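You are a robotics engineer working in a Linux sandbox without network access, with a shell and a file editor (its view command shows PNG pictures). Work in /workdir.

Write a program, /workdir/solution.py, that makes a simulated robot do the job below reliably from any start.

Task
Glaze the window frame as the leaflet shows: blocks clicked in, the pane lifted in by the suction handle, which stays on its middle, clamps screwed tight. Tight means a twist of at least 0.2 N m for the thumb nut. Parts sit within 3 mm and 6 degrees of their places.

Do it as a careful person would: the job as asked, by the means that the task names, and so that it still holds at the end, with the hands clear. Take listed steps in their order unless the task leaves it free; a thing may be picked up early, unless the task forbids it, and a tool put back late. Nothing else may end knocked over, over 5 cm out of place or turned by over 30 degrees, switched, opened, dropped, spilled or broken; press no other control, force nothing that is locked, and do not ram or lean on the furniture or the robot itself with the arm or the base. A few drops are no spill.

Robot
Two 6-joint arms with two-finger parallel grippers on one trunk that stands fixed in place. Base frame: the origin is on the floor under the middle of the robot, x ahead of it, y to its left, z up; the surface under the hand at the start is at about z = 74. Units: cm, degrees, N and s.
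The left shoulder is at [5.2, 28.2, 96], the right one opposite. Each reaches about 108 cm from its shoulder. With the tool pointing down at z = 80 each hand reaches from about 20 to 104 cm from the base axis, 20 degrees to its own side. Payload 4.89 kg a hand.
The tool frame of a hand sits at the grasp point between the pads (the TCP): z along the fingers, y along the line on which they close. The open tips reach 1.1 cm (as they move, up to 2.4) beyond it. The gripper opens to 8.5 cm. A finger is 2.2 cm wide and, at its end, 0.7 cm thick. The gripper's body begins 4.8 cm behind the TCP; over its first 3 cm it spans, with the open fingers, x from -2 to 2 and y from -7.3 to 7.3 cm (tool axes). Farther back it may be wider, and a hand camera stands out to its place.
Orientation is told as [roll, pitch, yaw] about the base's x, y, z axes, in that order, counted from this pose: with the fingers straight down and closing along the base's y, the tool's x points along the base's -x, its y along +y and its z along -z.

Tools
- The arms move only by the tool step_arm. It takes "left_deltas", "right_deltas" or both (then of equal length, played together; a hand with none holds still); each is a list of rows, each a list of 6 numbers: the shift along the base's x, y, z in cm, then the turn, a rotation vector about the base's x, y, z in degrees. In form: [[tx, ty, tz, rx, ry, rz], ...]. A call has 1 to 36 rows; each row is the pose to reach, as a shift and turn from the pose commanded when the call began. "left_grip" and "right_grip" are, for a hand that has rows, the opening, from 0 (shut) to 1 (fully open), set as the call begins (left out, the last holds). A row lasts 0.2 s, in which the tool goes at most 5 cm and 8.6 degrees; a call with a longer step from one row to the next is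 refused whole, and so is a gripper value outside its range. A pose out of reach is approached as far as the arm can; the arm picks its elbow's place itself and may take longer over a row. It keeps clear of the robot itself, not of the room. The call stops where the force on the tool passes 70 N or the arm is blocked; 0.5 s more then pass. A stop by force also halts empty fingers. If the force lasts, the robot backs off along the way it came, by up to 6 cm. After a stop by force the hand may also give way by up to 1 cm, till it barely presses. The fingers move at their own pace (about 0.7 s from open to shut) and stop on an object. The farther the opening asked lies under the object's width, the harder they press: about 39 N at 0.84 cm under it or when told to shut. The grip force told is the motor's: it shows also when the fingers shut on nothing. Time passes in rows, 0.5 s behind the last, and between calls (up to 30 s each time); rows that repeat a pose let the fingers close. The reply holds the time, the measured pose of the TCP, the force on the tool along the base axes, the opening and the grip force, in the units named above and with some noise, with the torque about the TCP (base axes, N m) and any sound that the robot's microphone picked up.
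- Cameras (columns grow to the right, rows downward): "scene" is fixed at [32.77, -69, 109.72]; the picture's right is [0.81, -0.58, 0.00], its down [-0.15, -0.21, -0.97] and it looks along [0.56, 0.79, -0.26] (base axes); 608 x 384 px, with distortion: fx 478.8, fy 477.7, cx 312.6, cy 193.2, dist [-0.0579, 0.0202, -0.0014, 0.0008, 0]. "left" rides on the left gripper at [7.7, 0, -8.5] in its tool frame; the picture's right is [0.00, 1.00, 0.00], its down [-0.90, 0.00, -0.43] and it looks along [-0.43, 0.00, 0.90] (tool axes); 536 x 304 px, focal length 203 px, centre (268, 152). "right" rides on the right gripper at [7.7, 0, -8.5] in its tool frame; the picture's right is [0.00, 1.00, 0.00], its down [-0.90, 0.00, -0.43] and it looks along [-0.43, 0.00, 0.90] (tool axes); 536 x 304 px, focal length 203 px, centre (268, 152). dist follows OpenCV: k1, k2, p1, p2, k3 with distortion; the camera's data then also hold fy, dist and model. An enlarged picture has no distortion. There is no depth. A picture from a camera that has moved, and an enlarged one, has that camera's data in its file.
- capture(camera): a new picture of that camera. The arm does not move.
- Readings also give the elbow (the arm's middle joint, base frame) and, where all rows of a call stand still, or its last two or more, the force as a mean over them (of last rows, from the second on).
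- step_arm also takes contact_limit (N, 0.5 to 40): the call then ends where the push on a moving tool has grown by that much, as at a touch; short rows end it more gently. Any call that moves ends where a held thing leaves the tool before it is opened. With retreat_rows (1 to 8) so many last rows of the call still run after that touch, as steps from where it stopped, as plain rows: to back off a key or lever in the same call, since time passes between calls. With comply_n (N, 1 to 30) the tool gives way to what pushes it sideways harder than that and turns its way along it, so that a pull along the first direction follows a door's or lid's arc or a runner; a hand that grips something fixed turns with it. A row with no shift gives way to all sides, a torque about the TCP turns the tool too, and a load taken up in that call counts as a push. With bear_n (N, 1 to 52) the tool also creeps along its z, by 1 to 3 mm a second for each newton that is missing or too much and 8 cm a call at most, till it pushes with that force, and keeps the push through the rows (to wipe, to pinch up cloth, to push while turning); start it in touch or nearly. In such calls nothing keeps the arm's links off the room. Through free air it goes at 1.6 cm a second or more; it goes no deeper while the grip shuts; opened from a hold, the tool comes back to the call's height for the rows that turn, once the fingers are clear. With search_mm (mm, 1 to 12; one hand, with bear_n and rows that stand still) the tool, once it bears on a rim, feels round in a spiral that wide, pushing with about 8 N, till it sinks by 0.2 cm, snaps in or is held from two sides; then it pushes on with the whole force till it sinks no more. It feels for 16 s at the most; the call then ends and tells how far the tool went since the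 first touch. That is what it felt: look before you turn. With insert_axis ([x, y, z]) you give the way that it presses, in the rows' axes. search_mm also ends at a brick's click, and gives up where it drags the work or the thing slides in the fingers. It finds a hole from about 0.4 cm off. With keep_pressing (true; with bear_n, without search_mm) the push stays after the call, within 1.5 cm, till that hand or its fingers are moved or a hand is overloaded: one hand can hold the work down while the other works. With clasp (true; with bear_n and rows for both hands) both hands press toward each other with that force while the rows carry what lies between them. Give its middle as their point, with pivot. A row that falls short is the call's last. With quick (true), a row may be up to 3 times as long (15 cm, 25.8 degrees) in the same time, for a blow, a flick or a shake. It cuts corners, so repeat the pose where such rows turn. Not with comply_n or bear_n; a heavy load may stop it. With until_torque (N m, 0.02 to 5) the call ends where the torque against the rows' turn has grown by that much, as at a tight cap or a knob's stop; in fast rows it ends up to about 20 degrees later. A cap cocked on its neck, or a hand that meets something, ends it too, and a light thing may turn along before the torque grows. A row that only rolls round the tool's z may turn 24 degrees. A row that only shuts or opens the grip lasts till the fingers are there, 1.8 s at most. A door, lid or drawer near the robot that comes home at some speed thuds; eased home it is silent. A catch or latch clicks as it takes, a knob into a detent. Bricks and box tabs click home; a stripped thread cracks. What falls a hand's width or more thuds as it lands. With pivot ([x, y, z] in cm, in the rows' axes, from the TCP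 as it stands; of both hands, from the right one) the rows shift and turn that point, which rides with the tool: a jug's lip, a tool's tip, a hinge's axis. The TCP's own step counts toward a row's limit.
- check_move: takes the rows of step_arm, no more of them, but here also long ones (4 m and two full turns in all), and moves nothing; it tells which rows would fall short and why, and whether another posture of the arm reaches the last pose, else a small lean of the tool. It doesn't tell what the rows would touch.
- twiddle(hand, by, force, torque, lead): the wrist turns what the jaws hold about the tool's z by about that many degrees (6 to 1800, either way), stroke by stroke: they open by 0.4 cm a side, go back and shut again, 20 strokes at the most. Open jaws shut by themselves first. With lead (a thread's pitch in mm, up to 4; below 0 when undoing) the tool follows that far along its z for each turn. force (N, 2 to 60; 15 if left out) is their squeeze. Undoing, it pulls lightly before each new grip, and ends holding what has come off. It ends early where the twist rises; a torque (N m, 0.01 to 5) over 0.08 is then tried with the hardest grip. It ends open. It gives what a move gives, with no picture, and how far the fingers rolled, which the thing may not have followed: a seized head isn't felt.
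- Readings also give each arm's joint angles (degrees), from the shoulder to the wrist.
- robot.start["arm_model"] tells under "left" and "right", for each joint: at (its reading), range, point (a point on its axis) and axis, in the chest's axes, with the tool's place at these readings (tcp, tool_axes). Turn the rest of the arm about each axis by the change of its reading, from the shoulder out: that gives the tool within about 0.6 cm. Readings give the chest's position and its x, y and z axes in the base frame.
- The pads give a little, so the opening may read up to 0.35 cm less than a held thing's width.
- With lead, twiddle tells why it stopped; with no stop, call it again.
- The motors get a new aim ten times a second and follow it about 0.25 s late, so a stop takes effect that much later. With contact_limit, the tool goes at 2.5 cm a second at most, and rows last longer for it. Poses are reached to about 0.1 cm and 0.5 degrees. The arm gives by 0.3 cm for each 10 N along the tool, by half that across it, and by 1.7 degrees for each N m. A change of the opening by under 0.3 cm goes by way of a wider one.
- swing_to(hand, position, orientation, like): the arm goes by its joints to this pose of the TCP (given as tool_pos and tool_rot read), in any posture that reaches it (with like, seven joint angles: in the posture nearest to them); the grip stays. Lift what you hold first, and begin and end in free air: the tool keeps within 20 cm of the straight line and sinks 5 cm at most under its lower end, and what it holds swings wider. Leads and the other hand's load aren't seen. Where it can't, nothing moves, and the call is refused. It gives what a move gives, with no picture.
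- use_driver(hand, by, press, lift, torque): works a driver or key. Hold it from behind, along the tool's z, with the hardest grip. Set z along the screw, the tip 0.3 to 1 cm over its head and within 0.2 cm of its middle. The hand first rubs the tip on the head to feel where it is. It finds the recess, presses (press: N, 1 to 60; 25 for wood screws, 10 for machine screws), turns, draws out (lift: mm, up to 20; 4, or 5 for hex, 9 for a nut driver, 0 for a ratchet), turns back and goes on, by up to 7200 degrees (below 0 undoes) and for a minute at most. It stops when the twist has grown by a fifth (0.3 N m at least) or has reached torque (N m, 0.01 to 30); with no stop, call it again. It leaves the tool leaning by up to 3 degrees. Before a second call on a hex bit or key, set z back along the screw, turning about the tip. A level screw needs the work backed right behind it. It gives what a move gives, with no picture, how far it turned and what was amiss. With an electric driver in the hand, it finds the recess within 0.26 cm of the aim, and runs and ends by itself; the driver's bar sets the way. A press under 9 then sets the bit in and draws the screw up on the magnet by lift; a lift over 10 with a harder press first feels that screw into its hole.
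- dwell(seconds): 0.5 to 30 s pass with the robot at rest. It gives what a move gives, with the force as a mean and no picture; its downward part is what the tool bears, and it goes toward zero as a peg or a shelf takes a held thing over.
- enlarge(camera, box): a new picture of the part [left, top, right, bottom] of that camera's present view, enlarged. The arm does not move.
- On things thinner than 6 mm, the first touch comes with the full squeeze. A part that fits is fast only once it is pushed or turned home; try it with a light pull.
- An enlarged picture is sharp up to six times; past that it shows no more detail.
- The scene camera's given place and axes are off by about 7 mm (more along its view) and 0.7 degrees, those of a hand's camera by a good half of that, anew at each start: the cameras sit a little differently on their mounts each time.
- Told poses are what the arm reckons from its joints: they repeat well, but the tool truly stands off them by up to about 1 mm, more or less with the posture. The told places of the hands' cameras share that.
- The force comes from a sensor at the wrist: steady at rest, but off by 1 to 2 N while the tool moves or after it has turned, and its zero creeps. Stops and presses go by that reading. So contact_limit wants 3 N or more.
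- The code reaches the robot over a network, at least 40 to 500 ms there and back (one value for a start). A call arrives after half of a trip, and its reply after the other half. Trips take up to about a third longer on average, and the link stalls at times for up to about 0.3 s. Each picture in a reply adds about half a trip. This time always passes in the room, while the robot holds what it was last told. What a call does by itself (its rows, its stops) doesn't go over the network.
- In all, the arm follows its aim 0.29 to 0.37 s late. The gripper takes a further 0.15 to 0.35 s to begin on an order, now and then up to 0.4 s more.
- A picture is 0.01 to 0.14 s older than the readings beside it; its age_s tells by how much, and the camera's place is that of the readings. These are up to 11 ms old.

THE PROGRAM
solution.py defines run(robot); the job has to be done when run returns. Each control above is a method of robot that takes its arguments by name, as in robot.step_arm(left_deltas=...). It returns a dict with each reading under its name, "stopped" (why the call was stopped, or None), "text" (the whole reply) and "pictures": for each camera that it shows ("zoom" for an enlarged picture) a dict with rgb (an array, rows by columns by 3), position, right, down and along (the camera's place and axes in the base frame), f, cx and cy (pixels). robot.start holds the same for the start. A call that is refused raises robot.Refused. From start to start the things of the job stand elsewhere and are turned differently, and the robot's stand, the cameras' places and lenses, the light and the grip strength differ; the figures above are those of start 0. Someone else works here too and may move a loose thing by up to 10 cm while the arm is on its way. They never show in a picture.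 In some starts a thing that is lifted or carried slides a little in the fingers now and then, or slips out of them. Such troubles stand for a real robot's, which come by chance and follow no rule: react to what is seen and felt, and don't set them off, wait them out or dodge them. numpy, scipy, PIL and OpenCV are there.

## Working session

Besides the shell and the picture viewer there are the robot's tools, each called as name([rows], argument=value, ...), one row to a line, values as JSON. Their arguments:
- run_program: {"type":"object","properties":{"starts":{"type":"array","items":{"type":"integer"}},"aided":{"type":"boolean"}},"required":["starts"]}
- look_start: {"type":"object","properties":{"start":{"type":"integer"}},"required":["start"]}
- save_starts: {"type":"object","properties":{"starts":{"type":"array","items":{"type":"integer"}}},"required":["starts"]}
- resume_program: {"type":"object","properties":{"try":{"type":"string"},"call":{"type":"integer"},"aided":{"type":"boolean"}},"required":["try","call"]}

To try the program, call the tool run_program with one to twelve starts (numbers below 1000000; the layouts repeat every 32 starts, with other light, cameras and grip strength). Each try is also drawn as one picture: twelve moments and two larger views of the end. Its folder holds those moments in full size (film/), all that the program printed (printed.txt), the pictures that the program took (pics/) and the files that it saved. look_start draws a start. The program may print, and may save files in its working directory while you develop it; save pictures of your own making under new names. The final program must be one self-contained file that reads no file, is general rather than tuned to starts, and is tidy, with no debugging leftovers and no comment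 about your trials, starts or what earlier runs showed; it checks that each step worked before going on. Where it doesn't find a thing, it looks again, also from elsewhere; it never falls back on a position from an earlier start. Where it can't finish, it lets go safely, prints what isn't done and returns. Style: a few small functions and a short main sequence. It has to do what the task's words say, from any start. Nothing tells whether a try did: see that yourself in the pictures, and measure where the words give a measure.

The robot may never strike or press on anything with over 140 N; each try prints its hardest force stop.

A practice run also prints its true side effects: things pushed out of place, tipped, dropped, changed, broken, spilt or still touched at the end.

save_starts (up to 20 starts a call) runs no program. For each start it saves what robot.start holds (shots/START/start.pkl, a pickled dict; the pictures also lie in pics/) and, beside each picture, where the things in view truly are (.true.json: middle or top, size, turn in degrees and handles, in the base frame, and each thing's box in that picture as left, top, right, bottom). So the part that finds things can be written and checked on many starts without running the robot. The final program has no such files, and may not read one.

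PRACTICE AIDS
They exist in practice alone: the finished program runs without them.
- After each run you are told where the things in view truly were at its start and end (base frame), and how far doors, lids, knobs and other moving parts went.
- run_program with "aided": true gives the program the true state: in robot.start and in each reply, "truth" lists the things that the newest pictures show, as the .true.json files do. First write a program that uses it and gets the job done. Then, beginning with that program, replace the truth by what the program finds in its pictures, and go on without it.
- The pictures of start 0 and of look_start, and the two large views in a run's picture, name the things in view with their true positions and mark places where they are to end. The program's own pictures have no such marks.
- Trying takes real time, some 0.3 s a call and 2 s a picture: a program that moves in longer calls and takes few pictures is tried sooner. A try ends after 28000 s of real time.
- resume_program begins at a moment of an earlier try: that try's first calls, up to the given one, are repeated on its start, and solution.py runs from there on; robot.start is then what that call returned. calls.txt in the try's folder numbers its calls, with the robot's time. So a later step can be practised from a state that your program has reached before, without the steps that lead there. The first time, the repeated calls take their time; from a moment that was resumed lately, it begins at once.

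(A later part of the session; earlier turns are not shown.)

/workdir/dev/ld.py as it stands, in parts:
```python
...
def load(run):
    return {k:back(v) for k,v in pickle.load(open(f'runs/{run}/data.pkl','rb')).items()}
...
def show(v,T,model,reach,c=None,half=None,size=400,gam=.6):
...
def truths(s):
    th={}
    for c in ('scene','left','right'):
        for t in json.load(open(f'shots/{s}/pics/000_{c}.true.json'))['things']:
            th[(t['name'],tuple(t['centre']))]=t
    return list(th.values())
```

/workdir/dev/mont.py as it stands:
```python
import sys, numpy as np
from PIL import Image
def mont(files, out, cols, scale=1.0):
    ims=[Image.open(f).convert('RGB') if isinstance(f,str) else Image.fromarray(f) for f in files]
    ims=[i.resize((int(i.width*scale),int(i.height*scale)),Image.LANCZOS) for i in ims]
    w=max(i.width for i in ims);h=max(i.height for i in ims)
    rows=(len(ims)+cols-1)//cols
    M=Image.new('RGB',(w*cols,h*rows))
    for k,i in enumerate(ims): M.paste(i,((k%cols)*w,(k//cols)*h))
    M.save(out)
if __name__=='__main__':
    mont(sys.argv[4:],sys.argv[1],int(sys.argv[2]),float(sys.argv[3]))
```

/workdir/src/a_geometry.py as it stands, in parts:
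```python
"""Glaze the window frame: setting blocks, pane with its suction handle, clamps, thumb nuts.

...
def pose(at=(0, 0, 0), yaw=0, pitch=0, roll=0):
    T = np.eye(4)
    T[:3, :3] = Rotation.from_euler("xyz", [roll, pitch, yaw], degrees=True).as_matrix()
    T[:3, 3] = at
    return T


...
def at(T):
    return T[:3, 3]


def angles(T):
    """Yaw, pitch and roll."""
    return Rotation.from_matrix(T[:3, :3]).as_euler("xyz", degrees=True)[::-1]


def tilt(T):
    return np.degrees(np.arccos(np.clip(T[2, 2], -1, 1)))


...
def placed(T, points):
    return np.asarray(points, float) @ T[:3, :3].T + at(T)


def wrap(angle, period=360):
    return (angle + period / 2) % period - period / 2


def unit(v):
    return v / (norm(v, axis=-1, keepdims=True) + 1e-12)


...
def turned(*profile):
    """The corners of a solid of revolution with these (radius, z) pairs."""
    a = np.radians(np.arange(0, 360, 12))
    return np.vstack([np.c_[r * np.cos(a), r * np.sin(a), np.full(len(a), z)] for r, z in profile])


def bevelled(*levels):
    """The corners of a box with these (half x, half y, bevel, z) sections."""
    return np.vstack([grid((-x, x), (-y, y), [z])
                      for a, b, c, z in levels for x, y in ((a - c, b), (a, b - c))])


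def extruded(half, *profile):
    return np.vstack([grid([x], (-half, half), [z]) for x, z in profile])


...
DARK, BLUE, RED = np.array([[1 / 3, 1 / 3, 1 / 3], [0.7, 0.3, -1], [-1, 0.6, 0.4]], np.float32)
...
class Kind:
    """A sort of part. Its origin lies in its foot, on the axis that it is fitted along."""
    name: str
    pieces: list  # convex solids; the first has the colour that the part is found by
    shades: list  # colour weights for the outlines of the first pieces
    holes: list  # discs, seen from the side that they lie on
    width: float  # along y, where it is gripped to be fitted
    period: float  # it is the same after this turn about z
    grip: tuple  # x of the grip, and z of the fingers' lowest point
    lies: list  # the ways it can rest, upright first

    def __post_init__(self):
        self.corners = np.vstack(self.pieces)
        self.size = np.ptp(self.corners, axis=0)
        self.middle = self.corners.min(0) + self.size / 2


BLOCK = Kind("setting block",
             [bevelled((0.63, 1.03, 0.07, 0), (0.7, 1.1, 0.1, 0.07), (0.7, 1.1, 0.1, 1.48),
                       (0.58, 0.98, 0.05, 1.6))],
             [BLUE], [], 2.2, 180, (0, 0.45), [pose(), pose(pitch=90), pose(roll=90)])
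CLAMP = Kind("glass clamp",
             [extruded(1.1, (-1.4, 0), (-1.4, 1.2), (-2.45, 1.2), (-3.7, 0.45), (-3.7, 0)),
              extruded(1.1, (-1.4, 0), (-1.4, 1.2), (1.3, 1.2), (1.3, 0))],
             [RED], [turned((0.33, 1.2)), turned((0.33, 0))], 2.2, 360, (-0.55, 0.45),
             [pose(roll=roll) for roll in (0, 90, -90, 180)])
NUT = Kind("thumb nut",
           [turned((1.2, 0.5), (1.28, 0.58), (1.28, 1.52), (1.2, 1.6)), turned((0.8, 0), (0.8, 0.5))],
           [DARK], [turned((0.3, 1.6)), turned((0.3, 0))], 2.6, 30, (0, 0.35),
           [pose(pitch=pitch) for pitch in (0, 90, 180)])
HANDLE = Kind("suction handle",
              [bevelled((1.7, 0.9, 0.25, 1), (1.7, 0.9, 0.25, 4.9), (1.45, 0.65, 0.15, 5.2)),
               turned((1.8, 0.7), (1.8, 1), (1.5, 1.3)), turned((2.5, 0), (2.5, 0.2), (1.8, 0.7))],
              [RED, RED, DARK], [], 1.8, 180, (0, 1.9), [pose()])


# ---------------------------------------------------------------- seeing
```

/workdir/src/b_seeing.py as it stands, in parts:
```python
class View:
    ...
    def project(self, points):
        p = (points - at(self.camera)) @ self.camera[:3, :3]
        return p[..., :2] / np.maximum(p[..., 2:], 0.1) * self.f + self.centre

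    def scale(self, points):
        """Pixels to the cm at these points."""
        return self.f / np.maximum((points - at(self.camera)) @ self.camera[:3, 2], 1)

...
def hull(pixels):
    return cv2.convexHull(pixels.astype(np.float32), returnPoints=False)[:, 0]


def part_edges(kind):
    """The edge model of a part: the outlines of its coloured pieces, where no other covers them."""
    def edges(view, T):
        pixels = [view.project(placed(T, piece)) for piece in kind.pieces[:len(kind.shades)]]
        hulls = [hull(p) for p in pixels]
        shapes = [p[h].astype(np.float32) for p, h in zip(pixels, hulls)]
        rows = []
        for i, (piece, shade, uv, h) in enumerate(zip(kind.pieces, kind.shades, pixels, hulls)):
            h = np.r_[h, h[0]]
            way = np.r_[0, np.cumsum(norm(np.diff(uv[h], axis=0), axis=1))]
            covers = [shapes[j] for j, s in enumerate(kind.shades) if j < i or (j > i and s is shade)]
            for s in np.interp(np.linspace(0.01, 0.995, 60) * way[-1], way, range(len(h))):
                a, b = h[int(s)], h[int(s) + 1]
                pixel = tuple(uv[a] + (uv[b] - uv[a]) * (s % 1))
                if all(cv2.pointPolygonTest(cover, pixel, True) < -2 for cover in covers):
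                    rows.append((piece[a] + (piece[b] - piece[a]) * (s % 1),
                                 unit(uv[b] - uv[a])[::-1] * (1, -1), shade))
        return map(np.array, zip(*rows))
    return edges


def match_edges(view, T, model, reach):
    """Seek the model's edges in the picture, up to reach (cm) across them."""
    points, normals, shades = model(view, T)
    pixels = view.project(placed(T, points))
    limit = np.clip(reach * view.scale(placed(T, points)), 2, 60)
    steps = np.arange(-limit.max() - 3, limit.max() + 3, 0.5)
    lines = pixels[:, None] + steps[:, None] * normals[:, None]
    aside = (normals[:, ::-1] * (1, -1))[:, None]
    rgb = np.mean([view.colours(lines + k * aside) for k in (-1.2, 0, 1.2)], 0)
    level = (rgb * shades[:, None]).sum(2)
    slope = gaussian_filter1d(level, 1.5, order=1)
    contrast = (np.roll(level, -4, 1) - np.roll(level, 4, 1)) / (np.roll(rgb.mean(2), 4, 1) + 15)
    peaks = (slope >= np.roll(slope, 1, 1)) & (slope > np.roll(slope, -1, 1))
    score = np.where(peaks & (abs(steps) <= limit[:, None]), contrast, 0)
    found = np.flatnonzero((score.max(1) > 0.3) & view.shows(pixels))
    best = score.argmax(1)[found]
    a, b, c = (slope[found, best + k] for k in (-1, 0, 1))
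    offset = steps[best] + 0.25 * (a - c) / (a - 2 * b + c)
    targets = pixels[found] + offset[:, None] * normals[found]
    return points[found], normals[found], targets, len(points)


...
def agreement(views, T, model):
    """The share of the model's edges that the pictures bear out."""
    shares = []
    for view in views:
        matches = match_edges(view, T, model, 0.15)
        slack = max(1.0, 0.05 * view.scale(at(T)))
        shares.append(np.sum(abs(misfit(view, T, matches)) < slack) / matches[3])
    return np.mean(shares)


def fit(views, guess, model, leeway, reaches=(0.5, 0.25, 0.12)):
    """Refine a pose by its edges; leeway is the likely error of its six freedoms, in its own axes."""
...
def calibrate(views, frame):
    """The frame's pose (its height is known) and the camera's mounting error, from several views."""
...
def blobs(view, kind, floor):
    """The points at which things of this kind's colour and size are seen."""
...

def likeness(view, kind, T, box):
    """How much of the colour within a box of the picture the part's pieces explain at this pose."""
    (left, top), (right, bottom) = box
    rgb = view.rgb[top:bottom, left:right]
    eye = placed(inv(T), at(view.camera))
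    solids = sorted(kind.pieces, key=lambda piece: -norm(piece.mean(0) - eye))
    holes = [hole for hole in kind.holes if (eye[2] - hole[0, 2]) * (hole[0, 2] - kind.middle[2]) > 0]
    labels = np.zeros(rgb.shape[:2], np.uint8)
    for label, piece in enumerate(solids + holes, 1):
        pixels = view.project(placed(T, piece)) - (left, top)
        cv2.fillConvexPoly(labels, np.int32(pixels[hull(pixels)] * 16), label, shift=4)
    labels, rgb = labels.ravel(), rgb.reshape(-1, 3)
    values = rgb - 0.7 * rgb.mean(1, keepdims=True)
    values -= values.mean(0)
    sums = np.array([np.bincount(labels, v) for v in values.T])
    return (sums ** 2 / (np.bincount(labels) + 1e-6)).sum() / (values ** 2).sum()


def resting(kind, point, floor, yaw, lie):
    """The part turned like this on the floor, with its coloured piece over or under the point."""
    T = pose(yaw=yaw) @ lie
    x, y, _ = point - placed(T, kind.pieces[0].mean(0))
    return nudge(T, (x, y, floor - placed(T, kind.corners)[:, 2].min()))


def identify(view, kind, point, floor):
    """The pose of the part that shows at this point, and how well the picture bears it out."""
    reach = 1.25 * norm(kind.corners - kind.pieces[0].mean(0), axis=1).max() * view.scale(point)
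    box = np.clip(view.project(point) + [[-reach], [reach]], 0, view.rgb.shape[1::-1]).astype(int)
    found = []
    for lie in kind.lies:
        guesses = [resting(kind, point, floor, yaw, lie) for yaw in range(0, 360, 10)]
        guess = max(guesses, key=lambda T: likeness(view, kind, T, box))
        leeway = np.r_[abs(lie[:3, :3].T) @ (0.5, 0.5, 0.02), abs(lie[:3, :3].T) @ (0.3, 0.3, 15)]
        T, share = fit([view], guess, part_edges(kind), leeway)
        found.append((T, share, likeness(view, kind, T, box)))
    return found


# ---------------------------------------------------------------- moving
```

View /workdir/tmp/m.png

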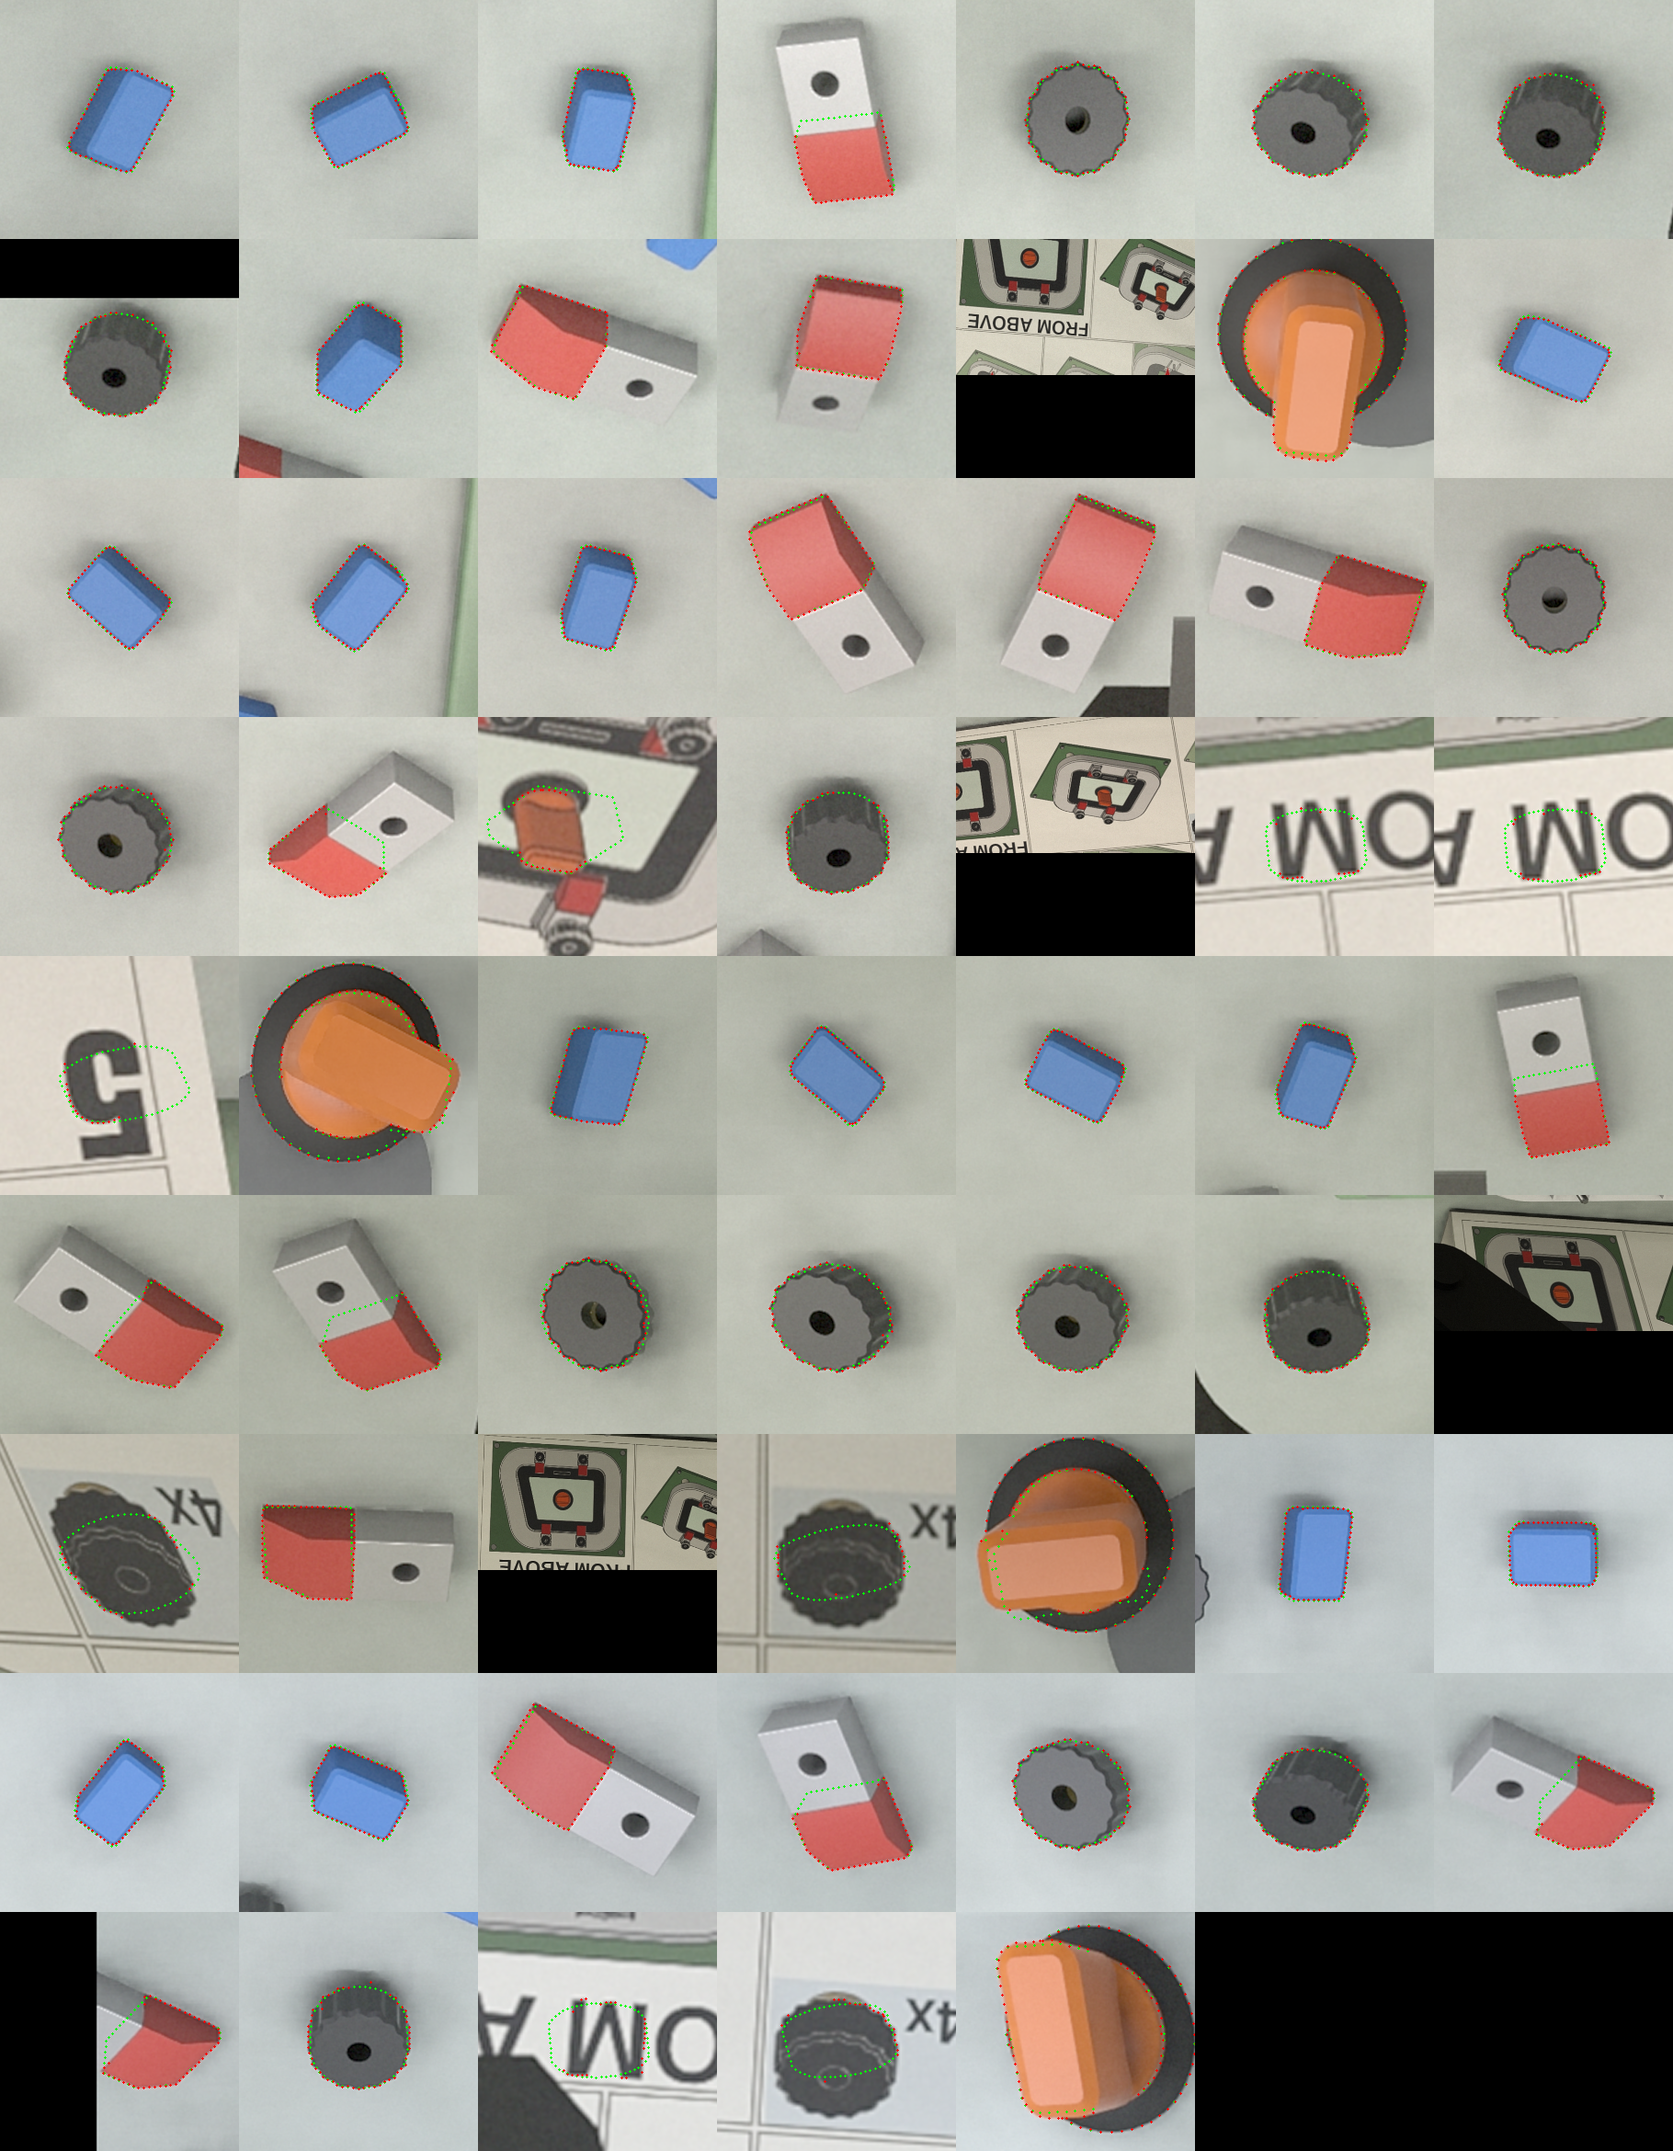

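```bash
cd /workdir && python3 - <<'EOF'
s=open('src/b_seeing.py').read()
a=s.index('def part_edges'); b=s.index('def match_edges')
s=s[:a]+'''def layers(view, kind, T):
    """A part's pieces and visible holes, the farthest first: outline in space and picture, shade."""
    eye = placed(inv(T), at(view.camera))
    pieces = sorted(zip(kind.pieces, kind.shades), key=lambda pair: -norm(pair[0].mean(0) - eye))
    holes = [(hole, DARK) for hole in kind.holes if (eye - hole[0])[2] * (hole[0] - kind.middle)[2] > 0]
    for corners, shade in pieces + holes:
        pixels = view.project(placed(T, corners)).astype(np.float32)
        yield corners[hull(pixels)], pixels[hull(pixels)], shade


def part_edges(kind):
    """The edge model of a part: the outlines of its coloured pieces, where no other covers them."""
    def edges(view, T):
        shapes, rows = list(layers(view, kind, T)), []
        for i, (corners, pixels, shade) in enumerate(shapes):
            if shade is None:
                continue
            covers = [p for j, (_, p, s) in enumerate(shapes) if j > i or (j < i and s is shade is RED)]
            sides, spans = np.roll(pixels, -1, 0) - pixels, np.roll(corners, -1, 0) - corners
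            way = np.r_[0, np.cumsum(norm(sides, axis=1))] / view.scale(at(T))
            for s in np.interp(np.arange(0.02, way[-1] - 0.02, 0.13), way, range(len(way))):
                k, share = int(s), s % 1
                pixel = (pixels[k] + sides[k] * share).tolist()
                if all(cv2.pointPolygonTest(cover, pixel, True) < -2 for cover in covers):
                    rows.append((corners[k] + spans[k] * share, unit(sides[k])[::-1] * (1, -1), shade))
        return map(np.array, zip(*rows))
    return edges


'''+s[b:]
a=s.index('def likeness'); b=s.index('def resting')
s=s[:a]+'''def likeness(view, kind, T, box):
    """How much of the colour within a box of the picture the part's pieces explain at this pose."""
    (left, top), (right, bottom) = box
    rgb = view.rgb[top:bottom:2, left:right:2]
    labels = np.zeros(rgb.shape[:2], np.uint8)
    for label, (_, pixels, _) in enumerate(layers(view, kind, T), 1):
        cv2.fillConvexPoly(labels, np.int32((pixels - (left, top)) * 8), label, shift=4)
    labels, rgb = labels.ravel(), rgb.reshape(-1, 3)
    values = rgb - 0.7 * rgb.mean(1, keepdims=True)
    values -= values.mean(0)
    sums = np.array([np.bincount(labels, v) for v in values.T])
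    return (sums ** 2 / (np.bincount(labels) + 1e-6)).sum() / (values ** 2).sum()


'''+s[b:]
s=s.replace("slack = max(1.0, 0.05 * view.scale(at(T)))","slack = max(1.0, 0.06 * view.scale(at(T)))")
a=s.index('def identify'); b=s.index('# ---------------------------------------------------------------- moving')
s=s[:a]+'''def identify(view, kind, point, floor):
    """The pose of the part that shows at this point, and how well the picture bears it out."""
    reach = 1.25 * norm(kind.corners - kind.pieces[0].mean(0), axis=1).max() * view.scale(point)
    box = np.clip(view.project(point) + [[-reach], [reach]], 0, view.rgb.shape[1::-1]).astype(int)
    found = []
    for lie in kind.lies:
        guesses = [resting(kind, point, floor, yaw, lie) for yaw in range(0, 360, 10)]
        guess = max(guesses, key=lambda T: likeness(view, kind, T, box))
        axes = abs(lie[:3, :3].T)
        for height, slope in ((0.02, 0.3), (0.3, 5)):
            leeway = np.r_[axes @ (0.5, 0.5, height), axes @ (slope, slope, 15)]
            T, share = fit([view], guess, part_edges(kind), leeway)
            found.append((T, share, likeness(view, kind, T, box)))
    return found


'''+s[b:]
open('src/b_seeing.py','w').write(s)
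s=open('src/a_geometry.py').read()
s=s.replace("[RED], [turned((0.33, 1.2))","[RED, None], [turned((0.33, 1.2))")
s=s.replace("[turned((1.2, 0.5), (1.28, 0.58), (1.28, 1.52), (1.2, 1.6)), turned((0.8, 0), (0.8, 0.5))],\n           [DARK], ","[turned((1.26, 0.2), (1.26, 1.5), (1.18, 1.6)), turned((0.6, 0), (0.6, 0.2))],\n           [DARK, None], ")
s=s.replace("colour weights for the outlines of the first pieces","colour weights for their outlines")
s=s.replace("2.2, 180, (0, 0.45)","2.2, 180, (0, 0.9)")
open('src/a_geometry.py','w').write(s)
EOF
cat src/[a-c]_*.py dev/collect.py > solution.py
cat > dev/t12.py <<'EOF'
from ld import *
ims=[]
KINDS={k.name:k for k in(BLOCK,CLAMP,NUT,HANDLE)}
for s in map(int,sys.argv[1:]):
    D=load(f'011_start{s}');TR=truths(s);M={}
    for side in('left','right'):
        views,F,m0,zs=D[side]
        F=F.copy();F[2,3]=zs[0]-1.3
        F2,m=calibrate(views,F);M[side]=m
    items=[(n,p,v,M['right']) for n,p,v in D['zoom'] if p[0]<108 and 'block' not in n]+[('suction handle',None,v,M['left']) for v in D['handle'][1:]]
    for n,p,v,m in items:
        k=KINDS[n];v.camera=v.told@m
        B=blobs(v,k,74)
        t=time.time();R=identify(v,k,B[0],74);T=R[1][0]
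        tr=min(TR,key=lambda t:norm(t['centre']-at(T)))
        print(n[-5:],at(T).round(1),(placed(T,k.middle)-tr['centre']).round(2),wrap(angles(T)[0]-tr['yaw']+(0 if k is HANDLE else 90),k.period).round(1),tilt(T).round(1),' '.join(f'{a:.2f}/{b:.2f}' for _,a,b in R),round(time.time()-t,1))
        if k is not CLAMP: ims.append(show(v,T,part_edges(k),.15,v.project(placed(T,k.middle)),(3.2 if k is HANDLE else 1.8)*v.scale(at(T)),260))
mont(ims,'tmp/m.png',7)
EOF
python3 dev/t12.py 0 1 5 6
```

```text
clamp [ 77.7 -20.5  73.7] [ 0.1  -0.03 -0.23] -0.2 10.6 0.80/0.68 0.78/0.70 0.36/0.60 0.65/0.64 0.37/0.56 0.49/0.57 0.41/0.57 0.80/0.69 0.7
b nut [ 62.1 -11.7  74.8] [0.09 0.09 0.76] 2.7 1.7 0.79/0.75 0.93/0.78 0.33/0.49 0.34/0.45 0.76/0.75 0.95/0.77 0.3
b nut [ 78.  -31.3  74.4] [-0.16  0.21  0.4 ] -6.5 3.2 0.66/0.83 0.74/0.82 0.55/0.69 0.57/0.73 0.54/0.81 0.79/0.83 0.3
b nut [ 87.5 -24.   74.6] [-0.36  0.19  0.57] -5.1 1.9 0.62/0.86 0.73/0.87 0.58/0.76 0.57/0.75 0.55/0.86 0.79/0.87 0.3
b nut [ 87.5 -24.   74.5] [-0.31  0.17  0.51] -4.8 2.2 0.62/0.84 0.70/0.84 0.58/0.76 0.63/0.75 0.56/0.84 0.73/0.85 0.3
clamp [ 92.8 -16.2  73.8] [ 0.45  0.21 -0.14] -0.7 2.6 0.94/0.45 0.95/0.45 0.27/0.41 0.52/0.40 0.16/0.37 0.23/0.38 0.39/0.41 0.55/0.43 0.5
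clamp [102.8 -16.   74.1] [0.27 0.08 0.08] -0.6 0.6 0.98/0.76 0.98/0.75 0.38/0.65 0.60/0.67 0.29/0.64 0.53/0.71 0.55/0.73 0.70/0.73 0.6
andle [68.4 34.8 74.3] [ 0.03 -0.16  0.04] 2.4 1.1 0.94/0.70 0.99/0.70 0.2
clamp [ 84.8 -37.8  74.5] [-0.16  0.25  0.53] 0.4 2.4 0.99/0.82 1.00/0.81 0.32/0.69 0.39/0.71 0.34/0.70 0.30/0.70 0.42/0.74 0.45/0.75 0.6
clamp [ 85.3 -29.4  74.5] [-0.09  0.    0.52] 0.0 1.8 1.00/0.46 0.99/0.46 0.36/0.34 0.49/0.36 0.34/0.35 0.58/0.42 0.66/0.43 0.66/0.44 0.6
clamp [ 90.4 -46.3  74.3] [-0.19  0.07  0.34] 0.2 2.2 1.00/0.82 1.00/0.81 0.45/0.64 0.51/0.70 0.59/0.79 0.78/0.76 0.65/0.74 0.66/0.74 0.7
b nut [ 64.  -24.4  74.6] [0.14 0.05 0.64] 11.0 0.9 0.73/0.74 0.87/0.76 0.37/0.51 0.33/0.50 0.75/0.74 0.88/0.76 0.4
b nut [ 72.3 -38.6  74.5] [-0.03  0.19  0.48] -3.2 6.1 0.71/0.76 0.85/0.76 0.39/0.62 0.62/0.71 0.67/0.74 0.88/0.75 0.3
clamp [ 91.6 -22.3  74. ] [0.24 0.04 0.03] -0.8 2.3 0.89/0.67 1.00/0.70 0.21/0.33 0.19/0.32 0.17/0.32 0.13/0.32 0.51/0.58 0.50/0.53 0.6
b nut [ 85.  -20.7  75. ] [-0.64 -0.1   0.96] 11.3 0.6 0.57/0.85 0.72/0.88 0.53/0.81 0.65/0.77 0.52/0.83 0.74/0.88 0.3
andle [64.6 28.  74.3] [ 0.07  0.04 -0.  ] 0.8 6.7 0.63/0.76 0.99/0.80 0.2
clamp [ 86.  -12.5  74. ] [-0.01 -0.15  0.06] -0.3 2.9 0.82/0.40 1.00/0.42 0.43/0.34 0.44/0.33 0.45/0.32 0.48/0.33 0.54/0.32 0.83/0.41 0.5
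clamp [ 89.  -25.2  74.1] [-0.13 -0.11  0.12] 0.2 2.9 0.88/0.41 0.95/0.41 0.31/0.34 0.50/0.34 0.28/0.37 0.41/0.38 0.44/0.37 0.45/0.38 0.5
clamp [ 95.8 -26.3  73.9] [-0.09 -0.16 -0.01] -0.1 2.5 0.88/0.26 1.00/0.27 0.19/0.17 0.18/0.17 0.24/0.17 0.23/0.18 0.35/0.20 0.39/0.22 0.5
b nut [ 66.7 -23.8  74.5] [-0.02 -0.    0.5 ] -4.9 11.0 0.67/0.73 0.90/0.65 0.41/0.53 0.45/0.50 0.68/0.73 0.89/0.65 0.3
b nut [ 75.2 -34.7  74.2] [-0.12  0.02  0.16] -12.0 6.9 0.58/0.71 0.69/0.67 0.48/0.53 0.63/0.64 0.57/0.67 0.71/0.68 0.3
b nut [ 81.3 -27.1  74.3] [-0.11 -0.03  0.33] 8.8 6.2 0.69/0.81 0.77/0.79 0.36/0.67 0.64/0.75 0.67/0.79 0.77/0.80 0.3
b nut [101.4  -7.1  74.8] [-0.69 -0.4   0.77] 0.3 1.3 0.59/0.87 0.77/0.89 0.49/0.86 0.65/0.79 0.49/0.86 0.88/0.89 0.3
clamp [ 95.3 -14.4  74.4] [-0.39  0.12  0.49] -1.7 3.4 0.82/0.74 0.99/0.75 0.77/0.74 0.83/0.74 0.53/0.63 0.58/0.64 0.64/0.69 0.72/0.70 0.9
andle [70.8 32.8 74.1] [-0.04 -0.03 -0.07] 0.0 5.6 0.77/0.62 0.98/0.69 0.2
clamp [ 84.3 -41.4  74.1] [-0.05  0.21  0.2 ] -0.8 3.5 0.80/0.83 0.99/0.83 0.51/0.69 0.57/0.76 0.59/0.71 0.62/0.71 0.67/0.79 0.83/0.81 0.8
clamp [ 90.9 -51.1  74. ] [-0.06  0.12  0.04] 0.2 2.4 0.87/0.77 1.00/0.80 0.14/0.48 0.25/0.55 0.24/0.46 0.27/0.47 0.34/0.57 0.56/0.74 0.7
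b nut [ 71.2 -50.6  74.6] [-0.04  0.33  0.58] 11.1 6.0 0.78/0.73 0.86/0.73 0.33/0.60 0.64/0.69 0.71/0.72 0.90/0.74 0.4
b nut [100.7 -55.8  75. ] [-0.96  0.71  0.98] -6.2 1.2 0.60/0.86 0.79/0.87 0.56/0.86 0.61/0.86 0.48/0.85 0.81/0.88 0.6
clamp [ 97.7 -39.8  74.1] [0.02 0.05 0.11] 0.9 2.6 0.88/0.63 1.00/0.65 0.22/0.41 0.33/0.45 0.10/0.33 0.10/0.35 0.41/0.57 0.67/0.62 0.9
clamp [ 98.  -39.8  73.8] [ 0.34  0.06 -0.14] -0.5 0.9 0.77/0.64 0.77/0.65 0.12/0.44 0.12/0.46 0.10/0.35 0.14/0.35 0.30/0.54 0.47/0.62 0.6
b nut [ 88.8 -35.1  74.6] [-0.33  0.13  0.63] -4.5 1.5 0.58/0.85 0.80/0.86 0.53/0.78 0.56/0.76 0.48/0.84 0.76/0.87 0.7
andle [66.2  6.3 73.9] [ 0.02 -0.03 -0.08] 0.2 1.1 0.87/0.61 0.87/0.61 0.5
```

View /workdir/tmp/m.png

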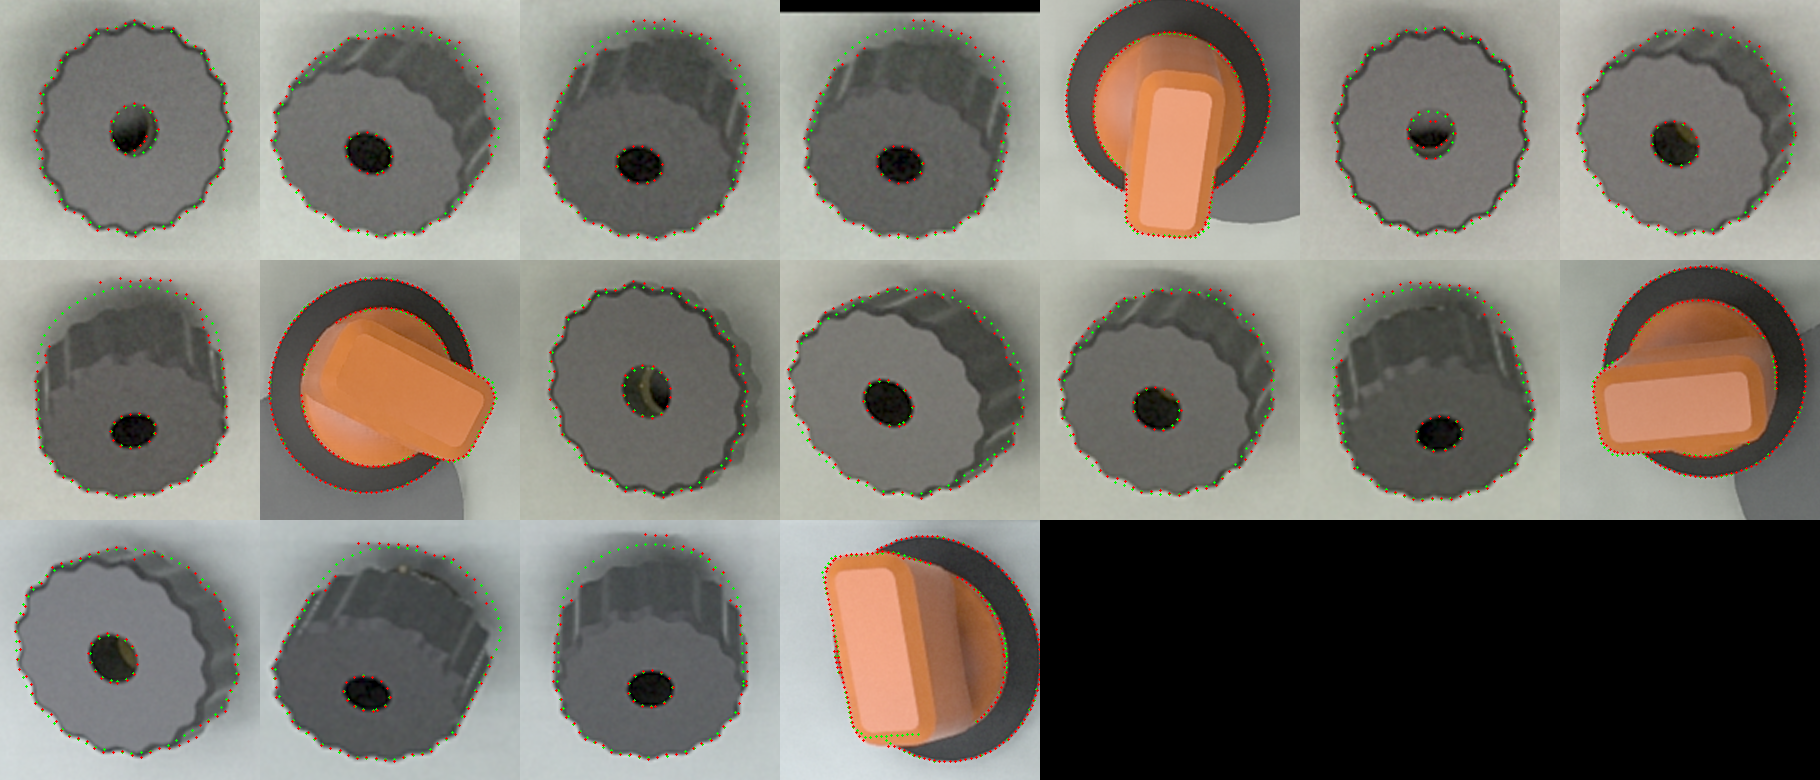

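```bash
cd /workdir && cat > dev/t13.py <<'EOF'
from ld import *
import dataclasses
KINDS={k.name:k for k in(BLOCK,CLAMP,NUT,HANDLE)}
I={k:[] for k in KINDS}
for s in (0,1,5,6):
    D=load(f'011_start{s}');M={}
    for side in('left','right'):
        views,F,m0,zs=D[side]
        F=F.copy();F[2,3]=zs[0]-1.3
        F2,m=calibrate(views,F);M[side]=m
    items=[(n,p,v,M['right']) for n,p,v in D['zoom'] if p[0]<108]+[('suction handle',None,v,M['left']) for v in D['handle'][1:]]
    for n,p,v,m in items:
        k=KINDS[n];v.camera=v.told@m
        I[n].append([v,identify(v,k,blobs(v,k,74)[0],74)[1 if k is HANDLE else 0][0]])
def clamp(p): return dataclasses.replace(CLAMP,pieces=[extruded(p[6],(p[0],p[4]),(p[0],1.2),(p[1],1.2),(p[2],p[3]),(p[2],p[4])),extruded(1.1,(p[0],0),(p[0],1.2),(1.3,1.2),(1.3,0))],holes=[turned((p[5],1.2)),turned((p[5],0))])
def nut(p): return dataclasses.replace(NUT,pieces=[turned((p[0],p[1]),(p[0],1.5),(p[2],1.6)),turned((.8,0),(.8,.5))],holes=[turned((p[3],1.6))])
def block(p): return dataclasses.replace(BLOCK,pieces=[bevelled((p[0]-.07,p[1]-.07,0.07,0),(p[0],p[1],p[2],0.07),(p[0],p[1],p[2],1.6-p[3]),(p[0]-p[3],p[1]-p[3],0.05,1.6))])
for n,mk,p in(('glass clamp',clamp,[-1.4,-2.45,-3.7,.45,0,.33,1.1]),('thumb nut',nut,[1.3,.5,1.22,.3]),('setting block',block,[.7,1.1,.1,.12])):
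    p=np.array(p);it=I[n]
    for r in range(4):
        K=mk(p);m=part_edges(K)
        for e in it: e[1],q=fit([e[0]],e[1],m,(.5,.5,0,0,0,5),(.15,.1))
        TG=[match_edges(v,T,m,.12)[2] for v,T in it]
        def err(x):
            K=mk(x[:len(p)]);out=[]
            for (v,T),tg,d in zip(it,TG,x[len(p):].reshape(-1,3)):
                sh=[px for _,px,s in layers(v,K,T@pose((d[0],d[1],0),d[2]*20)) if s is not None]
                ds=np.array([[cv2.pointPolygonTest(c,t.tolist(),True) for c in sh] for t in tg]);out+=list(ds[range(len(ds)),abs(ds).argmin(1)])
            return np.array(out)
        x=np.r_[p,np.zeros(3*len(it))];e0=err(x)
        J=np.array([(err(x+.005*np.eye(len(x))[i])-e0)/.005 for i in range(len(x))]).T
        w=1/np.sqrt(1+(e0/1.5)**2)
        dx=np.linalg.lstsq(np.vstack([J*w[:,None],np.eye(len(x))*3]),np.r_[-e0*w,np.zeros(len(x))],rcond=None)[0]
        p=p+dx[:len(p)];print(n,p,np.median(abs(e0)),np.mean([agreement([v],T,m) for v,T in it]))
EOF
python3 dev/t13.py
```

```text
glass clamp [-1.398 -2.559 -3.76   0.517  0.018  0.352  1.095] 0.2657237844543485 0.888151566049335
glass clamp [-1.399 -2.581 -3.772  0.513  0.02   0.358  1.096] 0.121906334725833 0.9709415126776489
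glass clamp [-1.399 -2.583 -3.773  0.512  0.02   0.359  1.096] 0.09896368516197283 0.9709415126776489
glass clamp [-1.399 -2.583 -3.774  0.512  0.02   0.359  1.096] 0.09671232244023442 0.9709415126776489
thumb nut [1.306 0.568 1.218 0.32 ] 0.7114803148092618 0.8823524037962314
thumb nut [1.308 0.583 1.216 0.321] 0.5625869166711376 0.9019837050599312
thumb nut [1.309 0.59  1.22  0.321] 0.5690682052362449 0.896721942779738
thumb nut [1.309 0.591 1.217 0.321] 0.5563109100588153 0.8991999716337536
setting block [0.691 1.089 0.136 0.149] 0.46084944717240917 0.9837835111861163
setting block [0.69  1.088 0.139 0.146] 0.14721524724360546 0.9989583333333334
setting block [0.691 1.088 0.14  0.148] 0.1405278134017644 0.9989583333333334
setting block [0.691 1.088 0.14  0.148] 0.14163633346561805 0.9989583333333334
```

```bash
cd /workdir && python3 - <<'EOF'
s=open('src/a_geometry.py').read()
a=s.index('BLOCK = Kind('); b=s.index('# ---------------------------------------------------------------- seeing')
s=s[:a]+'''BLOCK = Kind("setting block",
             [bevelled((0.62, 1.02, 0.07, 0), (0.69, 1.09, 0.14, 0.07), (0.69, 1.09, 0.14, 1.45),
                       (0.54, 0.94, 0.05, 1.6))],
             [BLUE], [], 2.2, 180, (0, 0.9), [pose(), pose(pitch=90), pose(roll=90)])
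CLAMP = Kind("glass clamp",
             [extruded(1.1, (-1.4, 0), (-1.4, 1.2), (-2.59, 1.2), (-3.78, 0.51), (-3.78, 0)),
              extruded(1.1, (-1.4, 0), (-1.4, 1.2), (1.22, 1.2), (1.22, 0))],
             [RED, None], [turned((0.36, 1.2)), turned((0.36, 0))], 2.2, 360, (-0.55, 0.45),
             [pose(roll=roll) for roll in (0, 90, -90, 180)])
NUT = Kind("thumb nut",
           [turned((1.31, 0.6), (1.31, 1.5), (1.22, 1.6)), turned((0.8, 0), (0.8, 0.6))],
           [DARK, None], [turned((0.32, 1.6)), turned((0.32, 0))], 2.6, 20, (0, 0.35),
           [pose(pitch=pitch) for pitch in (0, 90, 180)])
HANDLE = Kind("suction handle",
              [bevelled((1.7, 0.9, 0.25, 1), (1.7, 0.9, 0.25, 4.9), (1.45, 0.65, 0.15, 5.2)),
               turned((1.8, 0.7), (1.8, 1), (1.5, 1.3)), turned((2.5, 0), (2.5, 0.2), (1.8, 0.7))],
              [RED, RED, DARK], [], 1.8, 180, (0, 1.9), [pose()])


'''+s[b:]
open('src/a_geometry.py','w').write(s)
EOF
grep -n "" runs/008_start13/printed.txt | cut -c1-330 | head -40; grep -n "" runs/010_start13/printed.txt | cut -c1-300 | tail -12; ls runs/008_start13/film | head -20
```

```text
1:   truth {'centre': [97.0, -25.5, 74.6], 'yaw': 81.0, 'tilt': 0, 'foot_top_z': [74.0, 75.2]}
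2:grip t 365.6 [96.9, -25.42, 77.19] [-0.2, -19.9, -9.4] F [1.1, -0.8, 1.3] T [0.12, 0.08, 0.04] w 2.18 36.7 
3:   truth {'centre': [97.0, -25.5, 74.6], 'yaw': 81.0, 'tilt': 0, 'foot_top_z': [74.0, 75.2]}
4:lift t 367.1 [96.91, -25.5, 89.09] [0.1, -20.0, -9.0] F [0.5, -0.3, 0.0] T [0.05, 0.06, 0.01] w 2.18 36.3 
5:hover t 371.4 [88.88, 0.61, 84.8] [0.0, -19.6, 0.1] F [0.0, -0.6, 0.0] T [0.08, -0.02, 0.06] w 2.18 36.8 
6:   truth {'centre': [89.0, 0.6, 82.2], 'yaw': 91.0, 'tilt': 1, 'foot_top_z': [81.6, 82.8]}
7:search t 378.6 [88.86, 0.69, 82.26] [-0.4, -19.9, -0.2] F [0.7, -0.7, 1.6] T [0.14, 0.05, 0.07] w 2.18 36.5 the right tool went since the first touch: [-0.21, -0.08, -2.1] | stopped in row 3 (right hand): it sank and bears again, or is held from two sides
8:   truth {'centre': [89.0, 0.6, 79.7], 'yaw': 90.0, 'tilt': 0, 'foot_top_z': [79.1, 80.3]}
9:open t 380.1 [88.86, 0.68, 82.26] [-0.4, -19.9, -0.2] F [0.0, -1.1, 0.5] T [0.17, -0.01, 0.08] w 3.4 0.0 
10:-42 96
11:grip t 388.2 [77.28, -48.89, 76.74] [-0.1, -25.3, 27.2] F [0.6, -0.7, 1.6] T [0.08, 0.11, 0.06] w 2.63 37.0 
12:   truth {'centre': [78.0, -48.5, 74.8], 'yaw': 121.0, 'tilt': 1, 'foot_top_z': [74.0, 75.6]}
13:hover t 395.2 [89.54, 0.21, 84.4] [0.1, -25.0, 26.9] F [0.2, -1.6, 1.1] T [0.17, 0.05, 0.11] w 2.63 36.2 
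14:   truth {'centre': [90.3, 0.6, 82.5], 'yaw': 121.0, 'tilt': 1, 'foot_top_z': [81.7, 83.3]}
15:search t 401.3 [89.49, 0.26, 83.62] [-0.1, -25.2, 27.0] F [0.1, -1.8, 2.1] T [0.11, 0.12, 0.1] w 2.63 37.0 the right tool went since the first touch: [-0.09, 0.09, -0.2] | stopped in row 3 (right hand): it sank and bears again, or is held from two sides
16:   truth {'centre': [90.2, 0.6, 81.7], 'yaw': 120.0, 'tilt': 0, 'foot_top_z': [80.9, 82.5]}
17:turn 0 t 405.0 [89.62, 1.13, 83.62] [0.1, -25.0, -41.9] F [-1.4, -1.4, 1.1] T [-0.09, 0.11, -0.04] w 2.63 36.7 
18:   truth {'centre': [90.2, 0.6, 81.7], 'yaw': 51.0, 'tilt': 0, 'foot_top_z': [80.9, 82.5]}
19:back t 409.0 [90.37, -0.15, 83.53] [-0.2, -25.2, 95.8] F [-1.1, 0.3, 0.4] T [-0.04, -0.19, -0.11] w 3.81 0.0 
20:grip t 410.4 [90.28, -0.19, 83.49] [0.1, -25.2, 95.8] F [-4.4, -0.1, 0.5] T [-0.08, -0.12, -0.09] w 2.55 36.5 
21:turn 1 t 414.7 [89.6, 1.17, 83.48] [-0.3, -25.2, -41.8] F [0.4, -1.9, -1.6] T [0.03, 0.34, -0.04] w 2.55 36.5 
22:   truth {'centre': [90.2, 0.6, 81.6], 'yaw': -87.0, 'tilt': 0, 'foot_top_z': [80.8, 82.4]}
23:back t 418.9 [90.33, -0.19, 83.48] [-0.1, -25.2, 95.9] F [0.3, -0.4, -0.2] T [0.07, 0.04, 0.01] w 3.85 0.1 
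24:grip t 420.2 [90.3, -0.18, 83.42] [0.1, -25.3, 95.9] F [-1.8, -0.7, 0.2] T [0.07, 0.13, 0.02] w 2.63 37.0 
25:turn 2 t 424.4 [89.6, 1.15, 83.38] [0.1, -25.1, -41.9] F [-1.2, -1.1, -2.0] T [-0.17, 0.18, -0.05] w 2.63 36.5 
26:   truth {'centre': [90.2, 0.6, 81.6], 'yaw': 134.0, 'tilt': 0, 'foot_top_z': [80.8, 82.4]}
27:back t 428.9 [90.35, -0.16, 83.41] [-0.2, -25.2, 96.1] F [-0.6, 0.3, 0.1] T [-0.02, -0.08, 0.0] w 3.81 0.2 
28:grip t 430.5 [90.28, -0.18, 83.35] [0.0, -25.3, 96.1] F [-3.6, -0.1, 0.3] T [-0.12, -0.04, -0.02] w 2.59 36.2 
29:turn 3 t 434.7 [89.6, 1.17, 83.34] [-0.4, -25.3, -42.1] F [0.3, -1.9, -2.1] T [-0.05, 0.34, -0.02] w 2.59 37.1 
30:turn 4 t 444.1 [89.63, 1.13, 83.31] [0.1, -25.3, -42.4] F [-4.4, -1.7, -1.2] T [0.06, 0.27, -0.1] w 2.55 37.0 
31:   truth {'centre': [90.2, 0.6, 81.5], 'yaw': -145.0, 'tilt': 0, 'foot_top_z': [80.7, 82.3]}
32:turn 5 t 454.4 [89.64, 1.1, 83.31] [0.2, -25.3, -42.2] F [-1.3, -0.9, -1.3] T [0.0, 0.39, -0.01] w 2.63 36.2 
33:turn 6 t 464.1 [89.59, 1.17, 83.29] [-0.2, -24.9, -41.9] F [-3.0, -1.7, -0.5] T [0.02, 0.3, 0.0] w 2.55 36.5 
34:turn 7 t 474.0 [89.6, 1.1, 83.19] [0.1, -25.2, -42.3] F [-2.8, -3.5, -1.3] T [0.0, 0.35, -0.04] w 2.59 37.1 
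35:turn 8 t 484.2 [89.62, 1.14, 83.17] [-0.3, -25.0, -42.0] F [-2.6, -1.1, -0.4] T [-0.04, 0.35, -0.08] w 2.63 36.7 
36:   truth {'centre': [90.2, 0.6, 81.4], 'yaw': 22.0, 'tilt': 0, 'foot_top_z': [80.6, 82.2]}
37:turn 9 t 494.3 [89.61, 1.15, 83.14] [-0.1, -25.0, -42.1] F [-4.5, -1.7, -0.3] T [-0.04, 0.32, -0.05] w 2.55 37.1 
38:turn 10 t 504.1 [89.64, 1.13, 83.06] [-0.3, -25.0, -41.9] F [-3.8, -1.8, -1.4] T [-0.09, 0.26, -0.02] w 2.63 36.6 
39:turn 11 t 514.6 [89.58, 1.16, 83.04] [-0.2, -25.1, -41.8] F [-1.2, 0.5, -0.2] T [-0.25, 0.46, -0.04] w 2.59 37.4 
40:turn 12 t 524.3 [89.61, 1.11, 82.99] [-0.2, -25.1, -41.6] F [-4.0, -2.6, -0.1] T [0.05, 0.3, -0.03] w 2.55 36.6 
2:open [0.09, 0.1, 0.07] 91.0
3:shut [0.3, 0.27, 0.05] [3.8, 0.7, -0.3] 91.0
4:52/-0.22/96  59/-0.13/103  64/-0.12/108  71/-0.01/115  77/-0.03/120  83/-0.02/127  89/-0.03/132  95/0.0/139  
5:open [0.01, -0.11, -0.05] 139.0
6:shut [0.02, -0.16, -0.04] [-1.6, -1.0, 0.7] 139.0
7:91/0.01/135  87/0.05/131  83/0.02/127  79/0.11/123  75/0.07/119  71/0.11/115  67/0.13/111  64/0.17/107  60/0.2/103  56/0.28/100  52/0.35/96  48/0.31/92  44/0.49/89  40/0.61/87  36/0.43/86  32/0.51/85  28/0.42/84  24/0.32/84  19/0.32/84  15/0.24/84  12/0.27/83  8/0.36/83  
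8:open [0.01, 0.12, 0.05] 83.0
9:shut [-0.07, -0.05, 0.09] [1.2, 1.1, -1.1] 83.0
10:4/0.46/81  0/0.54/78  -4/0.42/78  -8/0.4/77  -12/0.25/77  -16/0.19/77  -21/0.09/74  -24/0.17/70  
11:open [-0.12, 0.17, -0.04] 70.0
12:shut [-0.12, 0.28, 0.02] [2.3, -0.2, -1.3] 70.0
13:-21/-0.09/74  -18/-0.36/77  -14/-0.38/77  -9/-0.26/78  -6/-0.2/78  -1/0.07/78  2/-0.28/78  6/-0.43/80  10/-0.4/83  15/-0.09/88  19/-0.11/92  22/-0.52/95  26/-0.54/96  30/-0.44/97  34/-0.34/99  39/-0.25/102  
00_136s.png
01_152s.png
02_161s.png
03_206s.png
04_237s.png
05_358s.png
06_379s.png
07_424s.png
08_449s.png
09_500s.png
10_529s.png
11_562s.png
```

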